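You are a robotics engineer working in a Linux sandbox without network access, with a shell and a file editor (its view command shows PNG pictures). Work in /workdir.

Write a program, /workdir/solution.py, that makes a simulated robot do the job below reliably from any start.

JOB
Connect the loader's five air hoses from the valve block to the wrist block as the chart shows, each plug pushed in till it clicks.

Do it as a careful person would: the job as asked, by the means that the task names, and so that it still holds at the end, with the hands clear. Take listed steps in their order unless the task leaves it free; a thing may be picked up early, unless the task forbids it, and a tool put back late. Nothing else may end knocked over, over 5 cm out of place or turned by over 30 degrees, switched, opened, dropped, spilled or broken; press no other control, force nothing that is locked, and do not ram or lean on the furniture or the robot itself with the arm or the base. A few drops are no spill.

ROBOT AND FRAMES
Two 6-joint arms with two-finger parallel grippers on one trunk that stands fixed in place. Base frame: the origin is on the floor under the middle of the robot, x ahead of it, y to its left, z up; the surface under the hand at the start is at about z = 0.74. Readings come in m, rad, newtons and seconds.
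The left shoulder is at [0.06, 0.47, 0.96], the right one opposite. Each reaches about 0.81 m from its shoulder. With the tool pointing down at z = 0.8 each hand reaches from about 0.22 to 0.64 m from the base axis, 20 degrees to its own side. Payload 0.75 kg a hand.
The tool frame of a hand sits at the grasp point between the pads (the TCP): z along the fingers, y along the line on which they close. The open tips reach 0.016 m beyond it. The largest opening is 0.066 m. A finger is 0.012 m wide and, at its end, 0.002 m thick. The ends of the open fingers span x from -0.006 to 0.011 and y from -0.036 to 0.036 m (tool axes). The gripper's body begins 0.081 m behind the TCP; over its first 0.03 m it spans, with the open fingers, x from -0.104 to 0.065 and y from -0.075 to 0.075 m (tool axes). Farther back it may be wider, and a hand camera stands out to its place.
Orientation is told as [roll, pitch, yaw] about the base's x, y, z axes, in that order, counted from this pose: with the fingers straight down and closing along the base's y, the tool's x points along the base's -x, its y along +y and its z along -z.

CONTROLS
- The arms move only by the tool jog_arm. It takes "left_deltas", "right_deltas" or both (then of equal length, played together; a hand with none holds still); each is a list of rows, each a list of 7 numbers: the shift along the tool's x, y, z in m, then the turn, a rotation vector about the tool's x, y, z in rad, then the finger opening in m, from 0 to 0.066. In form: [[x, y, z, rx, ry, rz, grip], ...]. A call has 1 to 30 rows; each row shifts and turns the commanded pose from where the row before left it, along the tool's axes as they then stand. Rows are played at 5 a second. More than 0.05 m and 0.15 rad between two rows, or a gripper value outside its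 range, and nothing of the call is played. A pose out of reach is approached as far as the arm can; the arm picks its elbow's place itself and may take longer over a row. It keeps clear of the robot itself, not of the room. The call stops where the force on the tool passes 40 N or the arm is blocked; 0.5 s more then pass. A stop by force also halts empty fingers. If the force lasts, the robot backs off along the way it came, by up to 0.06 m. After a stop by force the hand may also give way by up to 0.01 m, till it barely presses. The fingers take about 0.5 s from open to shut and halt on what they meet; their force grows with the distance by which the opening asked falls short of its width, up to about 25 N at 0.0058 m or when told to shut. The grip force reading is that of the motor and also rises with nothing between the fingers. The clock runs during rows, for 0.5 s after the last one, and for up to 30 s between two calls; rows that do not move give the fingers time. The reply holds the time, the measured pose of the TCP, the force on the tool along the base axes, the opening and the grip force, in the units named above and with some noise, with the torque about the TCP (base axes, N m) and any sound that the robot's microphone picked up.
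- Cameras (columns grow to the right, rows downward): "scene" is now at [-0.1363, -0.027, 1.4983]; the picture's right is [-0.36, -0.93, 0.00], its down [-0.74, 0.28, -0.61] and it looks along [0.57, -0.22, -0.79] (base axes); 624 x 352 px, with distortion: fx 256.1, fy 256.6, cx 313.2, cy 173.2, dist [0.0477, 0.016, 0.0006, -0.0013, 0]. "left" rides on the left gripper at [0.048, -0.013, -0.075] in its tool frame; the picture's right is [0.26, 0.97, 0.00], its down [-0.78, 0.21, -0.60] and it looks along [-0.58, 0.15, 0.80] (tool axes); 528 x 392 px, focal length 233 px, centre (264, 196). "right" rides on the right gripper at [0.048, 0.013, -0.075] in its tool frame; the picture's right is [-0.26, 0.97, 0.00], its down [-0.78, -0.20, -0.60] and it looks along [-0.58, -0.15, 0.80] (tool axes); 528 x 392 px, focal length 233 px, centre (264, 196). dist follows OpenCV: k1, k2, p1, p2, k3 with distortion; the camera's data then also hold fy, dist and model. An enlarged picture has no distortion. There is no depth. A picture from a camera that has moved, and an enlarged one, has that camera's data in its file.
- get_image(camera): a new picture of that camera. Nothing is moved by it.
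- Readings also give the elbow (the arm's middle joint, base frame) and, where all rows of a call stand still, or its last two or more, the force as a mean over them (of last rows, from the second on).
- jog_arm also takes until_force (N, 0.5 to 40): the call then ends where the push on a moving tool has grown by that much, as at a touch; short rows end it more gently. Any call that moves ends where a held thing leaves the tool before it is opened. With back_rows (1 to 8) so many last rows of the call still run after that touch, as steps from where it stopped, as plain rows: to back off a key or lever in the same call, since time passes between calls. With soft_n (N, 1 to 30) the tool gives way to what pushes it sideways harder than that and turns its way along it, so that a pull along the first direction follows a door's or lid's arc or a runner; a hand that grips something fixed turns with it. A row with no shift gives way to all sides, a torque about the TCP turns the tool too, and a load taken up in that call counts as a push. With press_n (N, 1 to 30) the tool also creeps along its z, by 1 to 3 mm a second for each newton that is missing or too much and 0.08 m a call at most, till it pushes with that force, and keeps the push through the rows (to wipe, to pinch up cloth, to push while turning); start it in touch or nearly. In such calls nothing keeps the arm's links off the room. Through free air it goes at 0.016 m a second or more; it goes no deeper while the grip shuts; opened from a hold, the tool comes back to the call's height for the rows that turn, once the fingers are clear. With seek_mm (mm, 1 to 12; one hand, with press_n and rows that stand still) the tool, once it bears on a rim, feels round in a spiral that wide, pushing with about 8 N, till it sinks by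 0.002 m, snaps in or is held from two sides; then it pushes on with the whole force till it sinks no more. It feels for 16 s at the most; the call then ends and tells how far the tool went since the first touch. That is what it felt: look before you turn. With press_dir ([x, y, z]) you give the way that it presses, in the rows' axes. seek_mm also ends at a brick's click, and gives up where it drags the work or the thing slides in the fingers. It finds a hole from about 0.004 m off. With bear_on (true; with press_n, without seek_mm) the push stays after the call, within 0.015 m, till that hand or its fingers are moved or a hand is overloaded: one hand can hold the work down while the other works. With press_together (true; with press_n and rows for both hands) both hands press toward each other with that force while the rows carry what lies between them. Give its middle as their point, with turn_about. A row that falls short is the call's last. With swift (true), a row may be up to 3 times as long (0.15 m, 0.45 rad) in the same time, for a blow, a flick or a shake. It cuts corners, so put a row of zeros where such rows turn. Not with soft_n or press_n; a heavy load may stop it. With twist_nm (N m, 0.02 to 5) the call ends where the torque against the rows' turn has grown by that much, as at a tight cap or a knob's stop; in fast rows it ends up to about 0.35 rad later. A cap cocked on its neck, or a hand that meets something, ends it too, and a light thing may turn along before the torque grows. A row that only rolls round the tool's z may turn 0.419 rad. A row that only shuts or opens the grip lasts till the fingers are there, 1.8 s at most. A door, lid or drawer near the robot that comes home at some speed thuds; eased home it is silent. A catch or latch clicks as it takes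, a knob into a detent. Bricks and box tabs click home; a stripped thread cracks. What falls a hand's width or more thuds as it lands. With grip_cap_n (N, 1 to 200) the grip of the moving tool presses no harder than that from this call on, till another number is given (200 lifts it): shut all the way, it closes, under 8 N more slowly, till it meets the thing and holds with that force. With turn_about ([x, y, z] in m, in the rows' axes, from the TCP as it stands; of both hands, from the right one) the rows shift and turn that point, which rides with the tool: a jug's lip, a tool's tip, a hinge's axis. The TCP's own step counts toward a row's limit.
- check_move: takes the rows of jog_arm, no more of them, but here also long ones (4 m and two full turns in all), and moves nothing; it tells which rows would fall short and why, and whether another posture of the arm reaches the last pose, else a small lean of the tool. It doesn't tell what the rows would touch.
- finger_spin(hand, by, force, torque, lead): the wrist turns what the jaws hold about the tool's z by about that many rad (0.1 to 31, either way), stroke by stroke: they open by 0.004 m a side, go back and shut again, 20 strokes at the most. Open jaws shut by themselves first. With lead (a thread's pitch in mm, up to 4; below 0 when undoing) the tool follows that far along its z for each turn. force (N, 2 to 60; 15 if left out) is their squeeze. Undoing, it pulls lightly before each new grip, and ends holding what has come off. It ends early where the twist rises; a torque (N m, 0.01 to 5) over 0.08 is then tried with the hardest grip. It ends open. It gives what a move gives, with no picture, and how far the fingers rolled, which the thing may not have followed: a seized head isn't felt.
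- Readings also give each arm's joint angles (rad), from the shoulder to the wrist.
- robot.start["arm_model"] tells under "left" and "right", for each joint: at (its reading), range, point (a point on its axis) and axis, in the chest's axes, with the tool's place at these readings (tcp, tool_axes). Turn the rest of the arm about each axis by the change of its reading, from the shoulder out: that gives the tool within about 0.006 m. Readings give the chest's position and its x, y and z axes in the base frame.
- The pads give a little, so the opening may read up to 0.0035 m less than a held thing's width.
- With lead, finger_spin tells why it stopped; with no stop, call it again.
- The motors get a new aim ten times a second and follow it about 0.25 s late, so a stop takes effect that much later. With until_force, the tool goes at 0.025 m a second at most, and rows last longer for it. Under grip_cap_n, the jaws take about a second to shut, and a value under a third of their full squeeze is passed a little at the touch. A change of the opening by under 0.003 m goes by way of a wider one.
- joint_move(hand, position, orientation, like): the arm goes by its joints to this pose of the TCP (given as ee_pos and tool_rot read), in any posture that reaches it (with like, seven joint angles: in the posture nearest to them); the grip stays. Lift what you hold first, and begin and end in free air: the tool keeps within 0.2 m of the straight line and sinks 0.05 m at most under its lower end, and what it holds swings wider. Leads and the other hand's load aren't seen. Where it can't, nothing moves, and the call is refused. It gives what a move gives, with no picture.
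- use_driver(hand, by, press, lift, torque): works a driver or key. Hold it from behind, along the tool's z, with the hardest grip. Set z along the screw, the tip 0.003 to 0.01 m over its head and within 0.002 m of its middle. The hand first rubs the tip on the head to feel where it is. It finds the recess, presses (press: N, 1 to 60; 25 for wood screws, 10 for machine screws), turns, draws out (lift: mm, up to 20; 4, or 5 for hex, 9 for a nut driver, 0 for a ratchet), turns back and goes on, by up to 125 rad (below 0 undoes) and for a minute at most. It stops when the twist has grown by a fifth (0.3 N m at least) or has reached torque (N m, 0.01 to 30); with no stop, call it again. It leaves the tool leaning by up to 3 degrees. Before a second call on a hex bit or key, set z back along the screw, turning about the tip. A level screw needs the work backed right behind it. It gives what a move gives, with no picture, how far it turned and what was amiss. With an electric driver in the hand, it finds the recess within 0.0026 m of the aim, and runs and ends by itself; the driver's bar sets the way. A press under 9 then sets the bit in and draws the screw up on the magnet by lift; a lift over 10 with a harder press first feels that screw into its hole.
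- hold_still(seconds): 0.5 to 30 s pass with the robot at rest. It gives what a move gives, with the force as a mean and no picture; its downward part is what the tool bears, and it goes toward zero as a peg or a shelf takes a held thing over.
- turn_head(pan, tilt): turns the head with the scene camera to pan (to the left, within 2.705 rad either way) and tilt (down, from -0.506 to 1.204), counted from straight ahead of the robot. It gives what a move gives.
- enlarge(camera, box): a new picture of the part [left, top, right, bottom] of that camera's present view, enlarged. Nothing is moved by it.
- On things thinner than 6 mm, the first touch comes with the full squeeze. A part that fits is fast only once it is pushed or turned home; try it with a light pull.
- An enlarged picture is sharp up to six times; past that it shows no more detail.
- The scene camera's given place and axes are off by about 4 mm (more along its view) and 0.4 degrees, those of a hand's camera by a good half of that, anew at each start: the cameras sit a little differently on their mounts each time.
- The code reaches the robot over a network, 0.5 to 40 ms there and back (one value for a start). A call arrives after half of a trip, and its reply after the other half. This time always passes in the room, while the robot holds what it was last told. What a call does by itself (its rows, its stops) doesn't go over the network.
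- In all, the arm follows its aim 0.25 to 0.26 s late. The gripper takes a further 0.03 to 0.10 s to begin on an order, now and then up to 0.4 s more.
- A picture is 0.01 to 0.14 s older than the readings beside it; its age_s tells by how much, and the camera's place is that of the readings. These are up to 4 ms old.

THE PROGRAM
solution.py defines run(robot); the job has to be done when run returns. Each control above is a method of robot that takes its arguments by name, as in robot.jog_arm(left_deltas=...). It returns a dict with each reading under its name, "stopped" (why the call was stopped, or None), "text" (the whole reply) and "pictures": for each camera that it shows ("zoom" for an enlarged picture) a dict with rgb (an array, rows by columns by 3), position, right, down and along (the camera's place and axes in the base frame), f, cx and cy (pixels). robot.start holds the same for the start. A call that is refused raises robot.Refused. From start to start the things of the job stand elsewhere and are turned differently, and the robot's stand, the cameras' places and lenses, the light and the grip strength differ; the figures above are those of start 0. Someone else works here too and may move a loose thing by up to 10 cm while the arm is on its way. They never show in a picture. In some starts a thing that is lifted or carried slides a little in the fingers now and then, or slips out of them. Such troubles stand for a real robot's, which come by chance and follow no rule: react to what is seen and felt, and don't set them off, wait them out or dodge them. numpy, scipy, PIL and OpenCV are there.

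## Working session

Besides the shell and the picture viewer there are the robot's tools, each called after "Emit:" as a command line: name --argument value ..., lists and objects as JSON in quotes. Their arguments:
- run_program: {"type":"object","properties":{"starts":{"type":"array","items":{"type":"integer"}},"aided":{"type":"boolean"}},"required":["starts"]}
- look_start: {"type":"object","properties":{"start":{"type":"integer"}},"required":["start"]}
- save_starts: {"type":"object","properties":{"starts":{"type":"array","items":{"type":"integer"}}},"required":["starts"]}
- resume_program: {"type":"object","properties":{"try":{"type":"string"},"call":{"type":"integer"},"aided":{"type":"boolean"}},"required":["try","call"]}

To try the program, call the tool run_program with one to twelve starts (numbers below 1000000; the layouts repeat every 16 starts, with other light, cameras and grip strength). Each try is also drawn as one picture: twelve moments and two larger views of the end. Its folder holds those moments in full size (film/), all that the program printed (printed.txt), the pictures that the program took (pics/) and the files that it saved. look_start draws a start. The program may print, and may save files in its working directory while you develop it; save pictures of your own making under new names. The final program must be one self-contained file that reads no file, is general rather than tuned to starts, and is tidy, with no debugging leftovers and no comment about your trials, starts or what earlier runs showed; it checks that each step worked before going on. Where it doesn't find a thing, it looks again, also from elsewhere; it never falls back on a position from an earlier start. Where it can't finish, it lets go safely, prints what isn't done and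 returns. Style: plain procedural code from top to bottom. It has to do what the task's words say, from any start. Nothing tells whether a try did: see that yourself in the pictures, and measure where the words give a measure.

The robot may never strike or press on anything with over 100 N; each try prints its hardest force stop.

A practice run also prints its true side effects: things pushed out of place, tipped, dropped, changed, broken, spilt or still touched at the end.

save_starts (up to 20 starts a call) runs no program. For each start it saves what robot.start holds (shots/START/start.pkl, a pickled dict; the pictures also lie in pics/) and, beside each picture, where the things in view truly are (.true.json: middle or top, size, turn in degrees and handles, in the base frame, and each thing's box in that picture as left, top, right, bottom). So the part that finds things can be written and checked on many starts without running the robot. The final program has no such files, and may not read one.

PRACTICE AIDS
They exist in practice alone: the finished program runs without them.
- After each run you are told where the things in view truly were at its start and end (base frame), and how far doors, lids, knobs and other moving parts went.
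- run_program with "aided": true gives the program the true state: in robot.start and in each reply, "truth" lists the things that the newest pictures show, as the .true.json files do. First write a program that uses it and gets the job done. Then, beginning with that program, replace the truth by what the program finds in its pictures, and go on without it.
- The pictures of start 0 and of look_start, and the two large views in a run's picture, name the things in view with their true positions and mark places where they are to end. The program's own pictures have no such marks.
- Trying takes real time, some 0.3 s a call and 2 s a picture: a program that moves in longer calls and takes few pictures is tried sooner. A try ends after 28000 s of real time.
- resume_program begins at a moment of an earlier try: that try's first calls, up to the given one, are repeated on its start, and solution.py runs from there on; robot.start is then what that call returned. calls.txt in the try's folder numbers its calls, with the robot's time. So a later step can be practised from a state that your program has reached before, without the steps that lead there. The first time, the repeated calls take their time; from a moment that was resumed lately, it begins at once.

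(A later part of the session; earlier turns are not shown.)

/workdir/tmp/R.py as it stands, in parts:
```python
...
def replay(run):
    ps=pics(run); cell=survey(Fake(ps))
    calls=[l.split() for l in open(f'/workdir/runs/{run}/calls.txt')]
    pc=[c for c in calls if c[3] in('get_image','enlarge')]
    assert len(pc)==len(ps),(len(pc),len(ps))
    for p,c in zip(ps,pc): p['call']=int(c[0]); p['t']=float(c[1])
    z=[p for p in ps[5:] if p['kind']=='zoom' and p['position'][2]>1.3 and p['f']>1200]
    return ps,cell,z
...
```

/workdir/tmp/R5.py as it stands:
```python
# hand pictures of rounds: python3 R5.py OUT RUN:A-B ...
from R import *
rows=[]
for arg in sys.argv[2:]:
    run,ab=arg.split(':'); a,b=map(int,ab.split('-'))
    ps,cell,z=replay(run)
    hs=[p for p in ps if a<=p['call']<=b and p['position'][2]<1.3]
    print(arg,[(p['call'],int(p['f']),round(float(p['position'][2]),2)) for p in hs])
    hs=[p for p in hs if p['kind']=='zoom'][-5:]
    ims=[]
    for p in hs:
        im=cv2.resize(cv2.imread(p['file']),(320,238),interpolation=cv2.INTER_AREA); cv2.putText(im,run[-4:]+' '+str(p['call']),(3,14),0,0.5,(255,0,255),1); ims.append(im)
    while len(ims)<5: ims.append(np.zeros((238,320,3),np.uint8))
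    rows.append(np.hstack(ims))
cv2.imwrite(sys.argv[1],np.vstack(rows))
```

View /workdir/tmp/a.png

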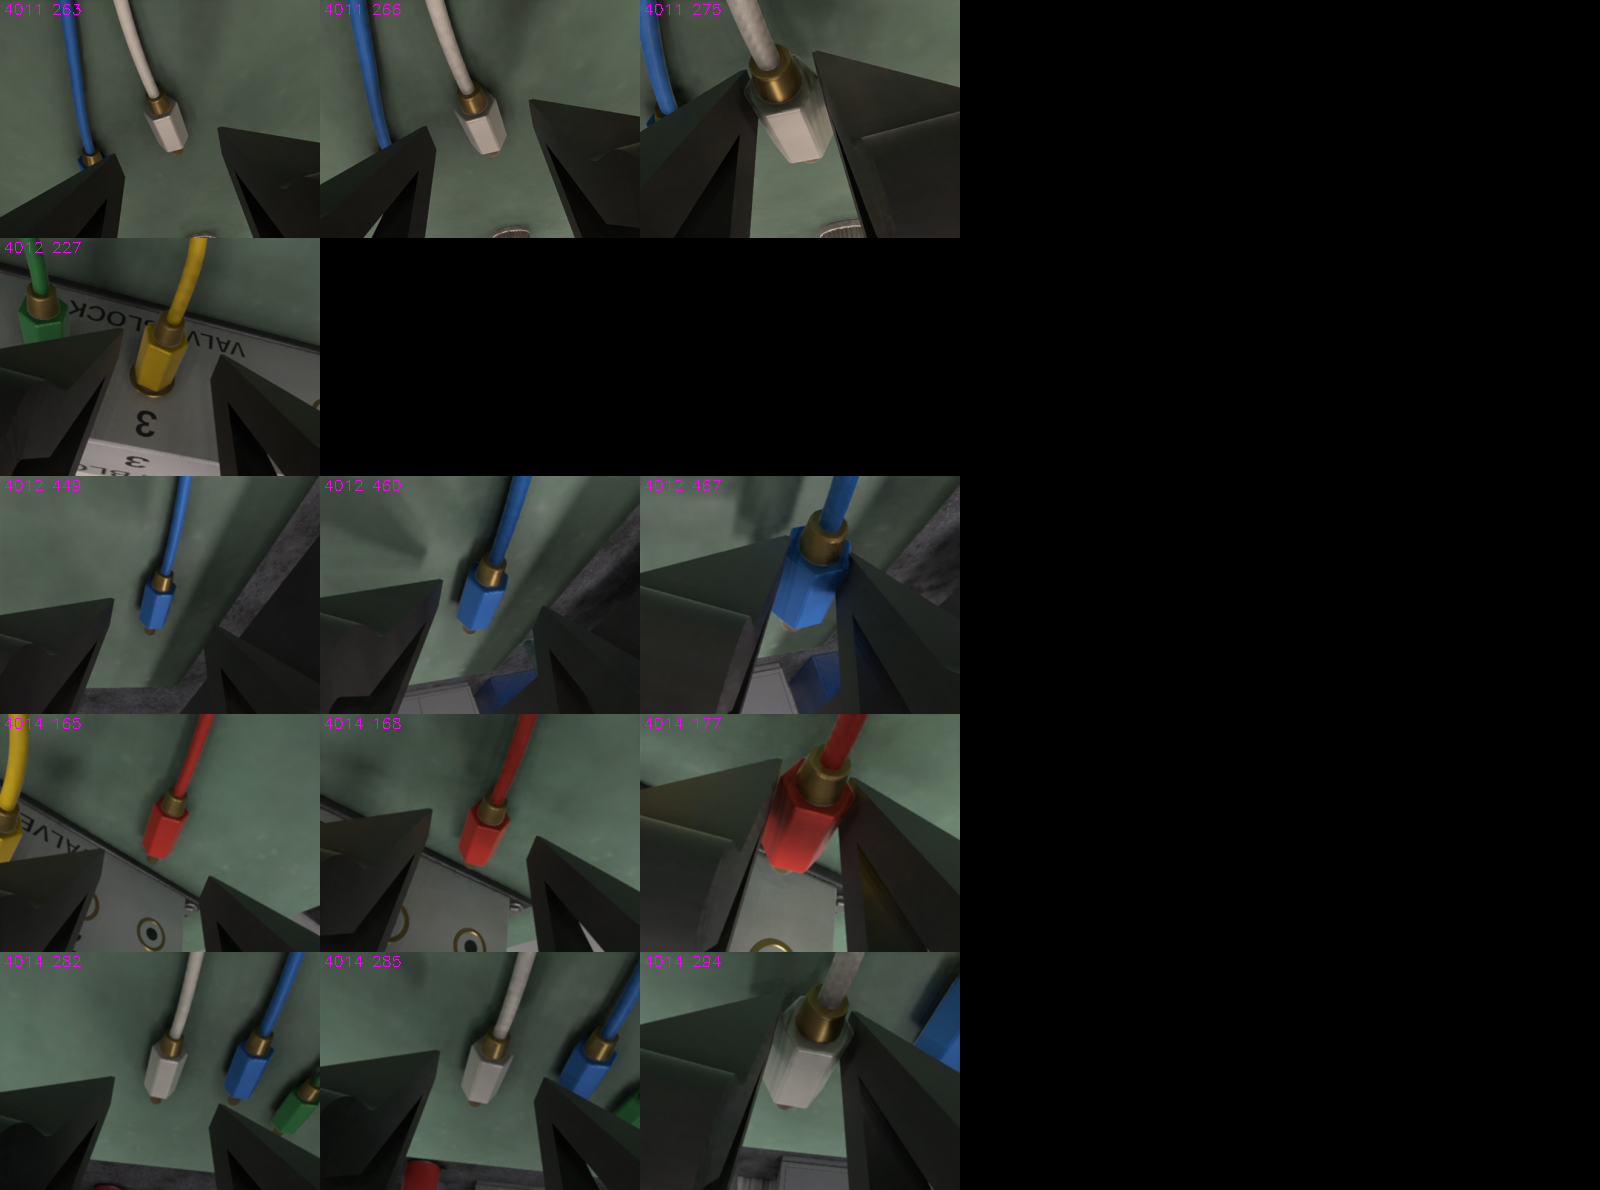

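View /workdir/tmp/b.png

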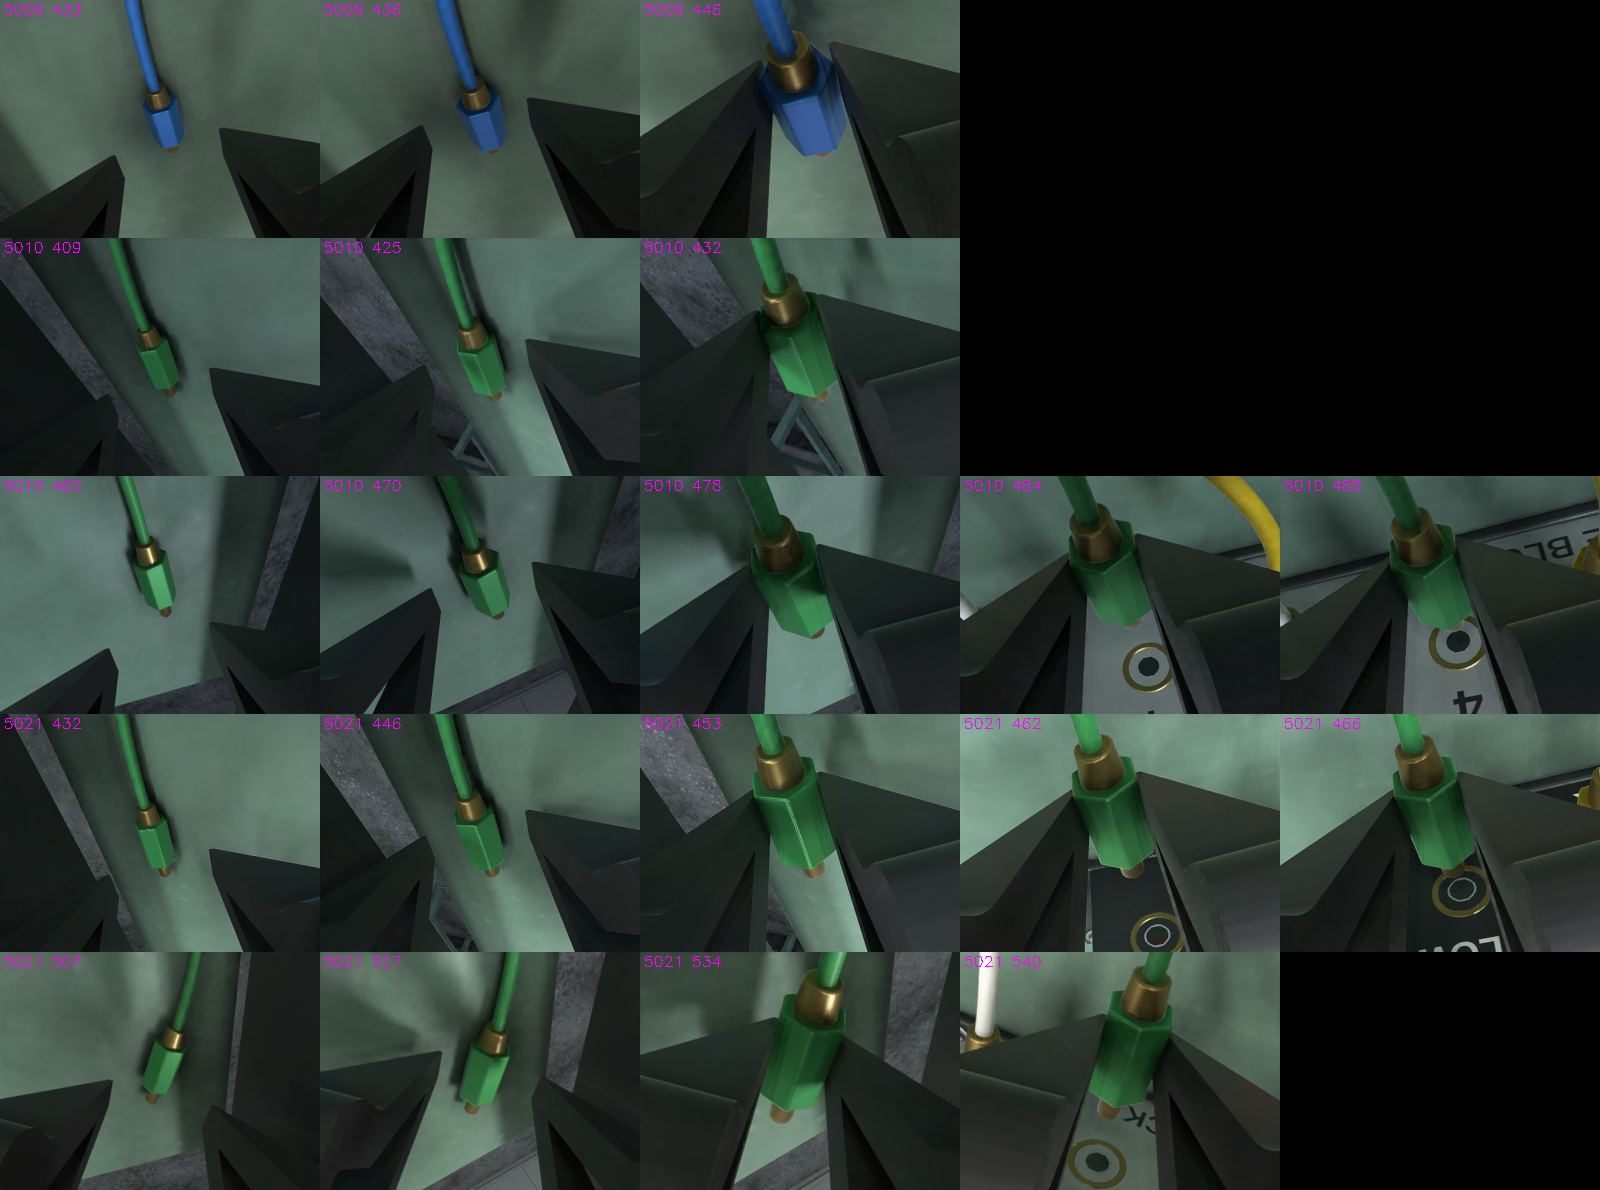

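```bash
cd /workdir/tmp; python3 R5.py a.png 042_start4001:402-470 042_start4001:470-526 042_start4002:389-463 042_start4003:16-52 042_start4003:144-178 042_start4003:178-204
python3 R5.py b.png 042_start4006:402-472 042_start4007:16-51 042_start4010:118-143 042_start4013:407-446 042_start4013:446-522 042_start4013:522-587; cd ..; cmp solution.py tmp/final_v3.py && cmp solution.py runs/043_start5021/solution.py && echo unchanged; grep -n "open(\|pickle\|truth\|import os" solution.py
```

```text
042_start4001:402-470 [(413, 232, 1.05), (423, 480, 0.88), (436, 480, 0.82), (444, 694, 0.81), (447, 232, 0.93), (450, 694, 0.85)]
042_start4001:470-526 [(476, 232, 1.05), (488, 480, 0.86), (499, 480, 0.81), (506, 694, 0.81)]
042_start4002:389-463 [(398, 232, 1.06), (408, 480, 0.87), (424, 480, 0.82), (431, 694, 0.82), (434, 232, 0.92), (436, 232, 0.92), (440, 691, 0.85), (444, 694, 0.85)]
042_start4003:16-52 [(23, 480, 0.85), (26, 480, 0.82), (32, 694, 0.81)]
042_start4003:144-178 [(151, 480, 0.85), (154, 480, 0.83), (159, 694, 0.83)]
042_start4003:178-204 [(185, 480, 0.86), (188, 480, 0.81), (199, 694, 0.82)]
042_start4006:402-472 [(417, 232, 1.06), (432, 480, 0.86), (447, 480, 0.82), (454, 691, 0.82)]
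042_start4007:16-51 [(23, 480, 0.85), (26, 480, 0.81), (33, 694, 0.81)]
042_start4010:118-143 [(122, 232, 0.9), (124, 527, 0.86)]
042_start4013:407-446 [(412, 232, 1.06), (415, 232, 1.06), (428, 480, 0.87)]
042_start4013:446-522 [(451, 232, 1.06), (454, 232, 1.06), (468, 480, 0.85), (483, 480, 0.82), (492, 691, 0.81), (495, 232, 0.93), (498, 694, 0.85), (502, 696, 0.86)]
042_start4013:522-587 [(528, 232, 1.06), (540, 480, 0.85), (550, 480, 0.82), (558, 694, 0.81), (561, 232, 0.92), (563, 232, 0.91), (567, 696, 0.84)]
unchanged
```

View /workdir/tmp/a.png

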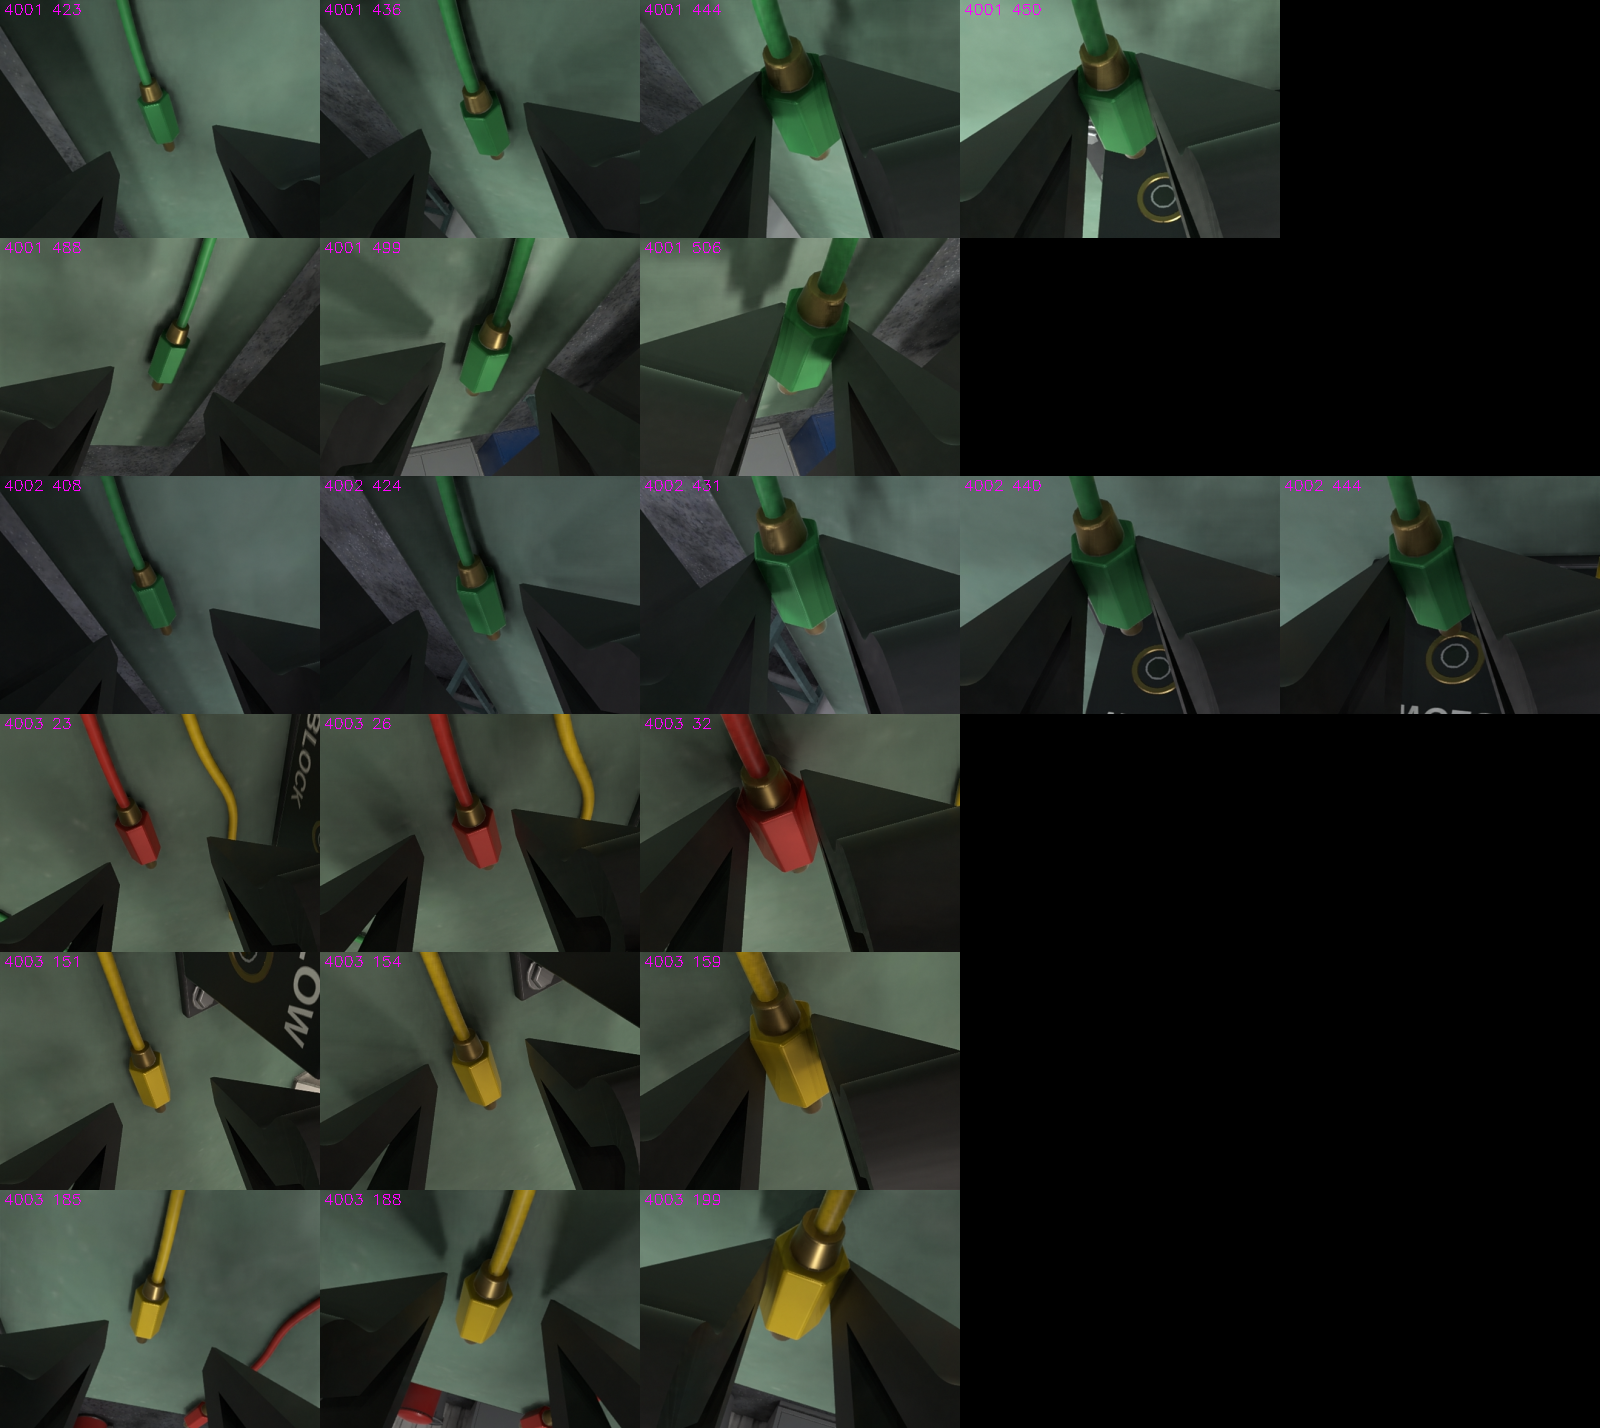

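View /workdir/tmp/b.png

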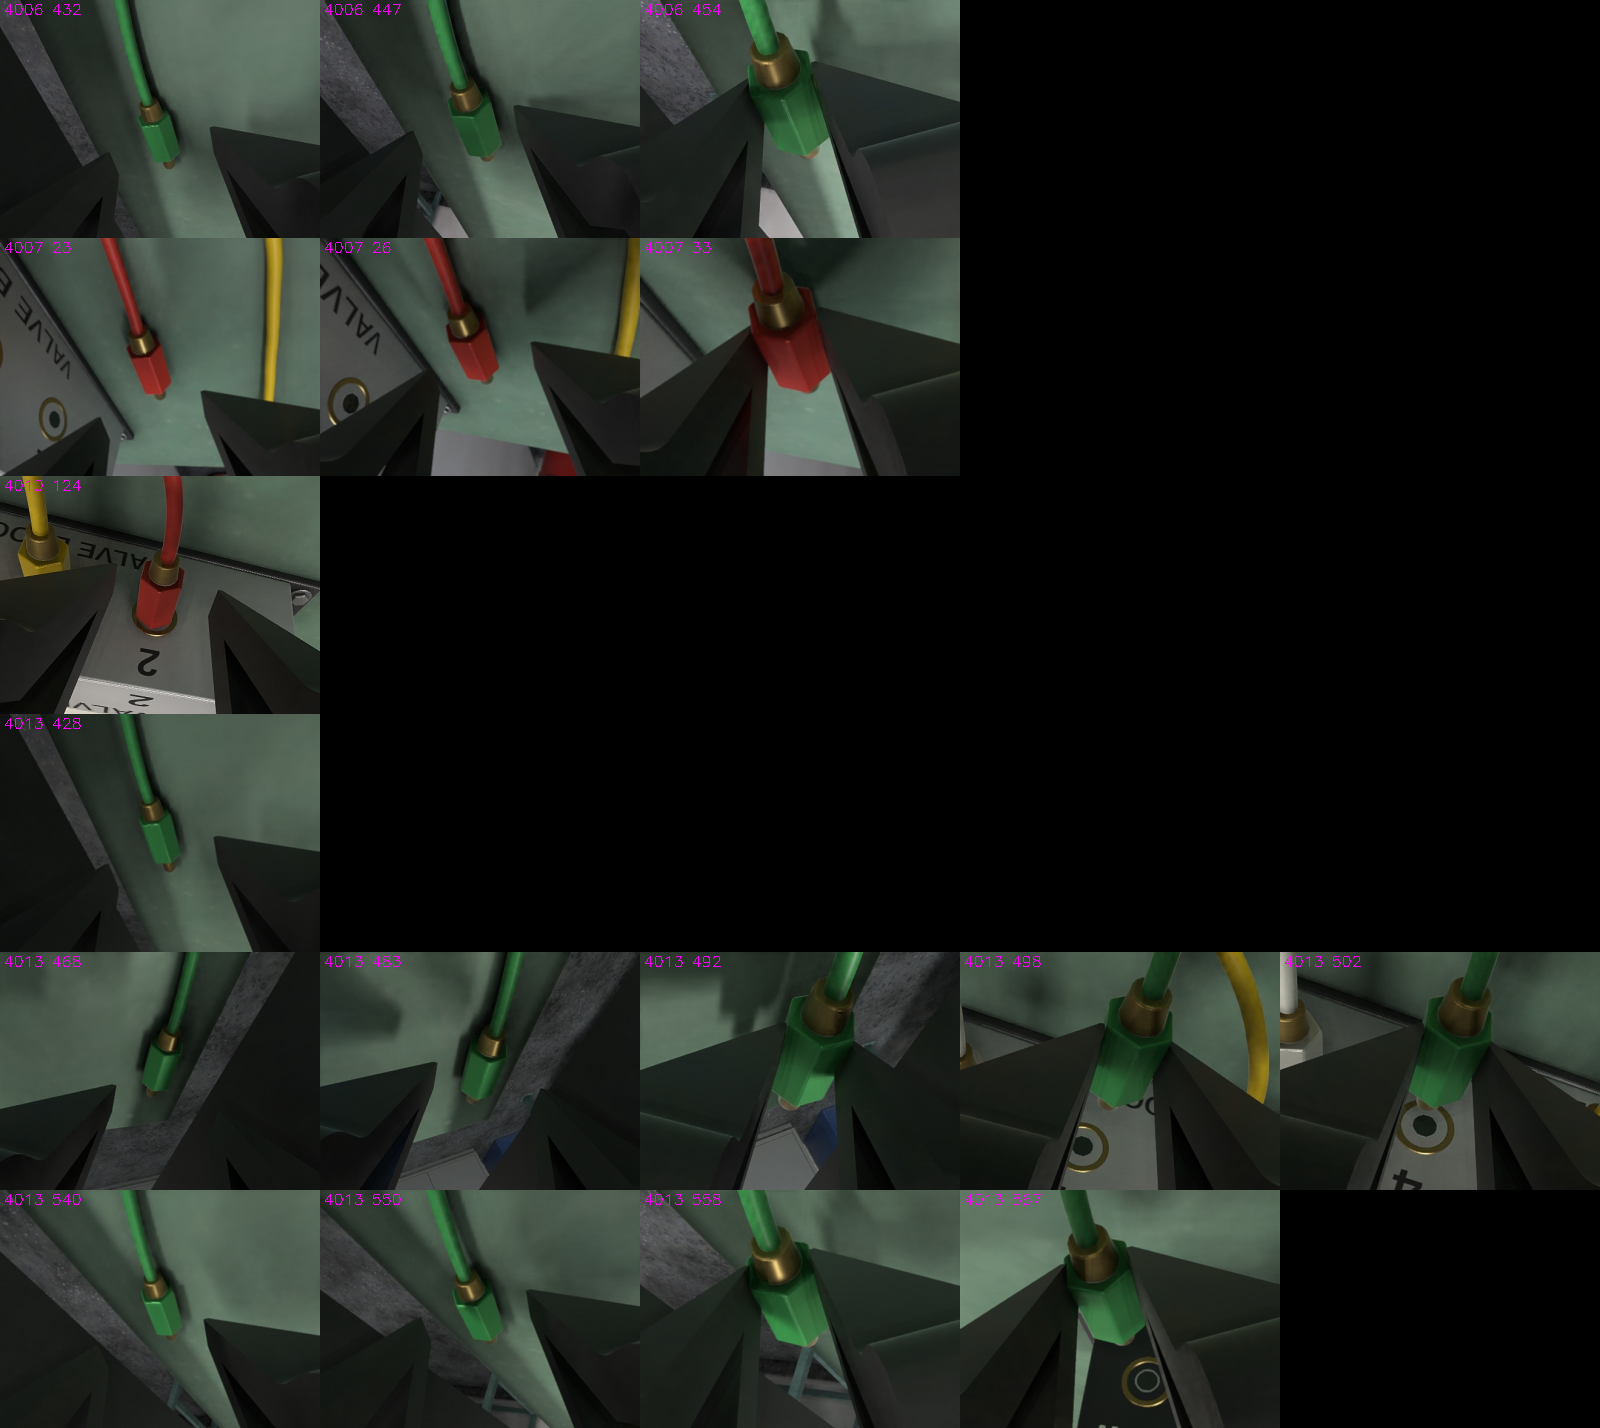

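```bash
cd /workdir/tmp; cat > R6.py <<'E'
from R import *
n=0
for run in sys.argv[1:]:
    ps,cell,z=replay(run); marks=[a['call'] for a in z[::2]]; out=[]
    for a,b in zip(marks,marks[1:]):
        k=sum(1 for p in ps if a<=p['call']<=b and p['position'][2]<1.3 and 680<p['f']<710)
        if k>3: out.append((a,b,k))
    if out: n+=1; print(run,out)
print(n)
E
python3 R6.py $(cd ../runs; ls -d 042_* 043_*)
```

```text
042_start4001 [(16, 79, 5)]
042_start4008 [(432, 522, 7)]
042_start4009 [(450, 524, 5)]
042_start4013 [(587, 659, 5)]
043_start4011 [(422, 486, 5)]
043_start5009 [(306, 367, 5)]
043_start5013 [(404, 488, 7)]
043_start5021 [(16, 82, 5)]
8
```

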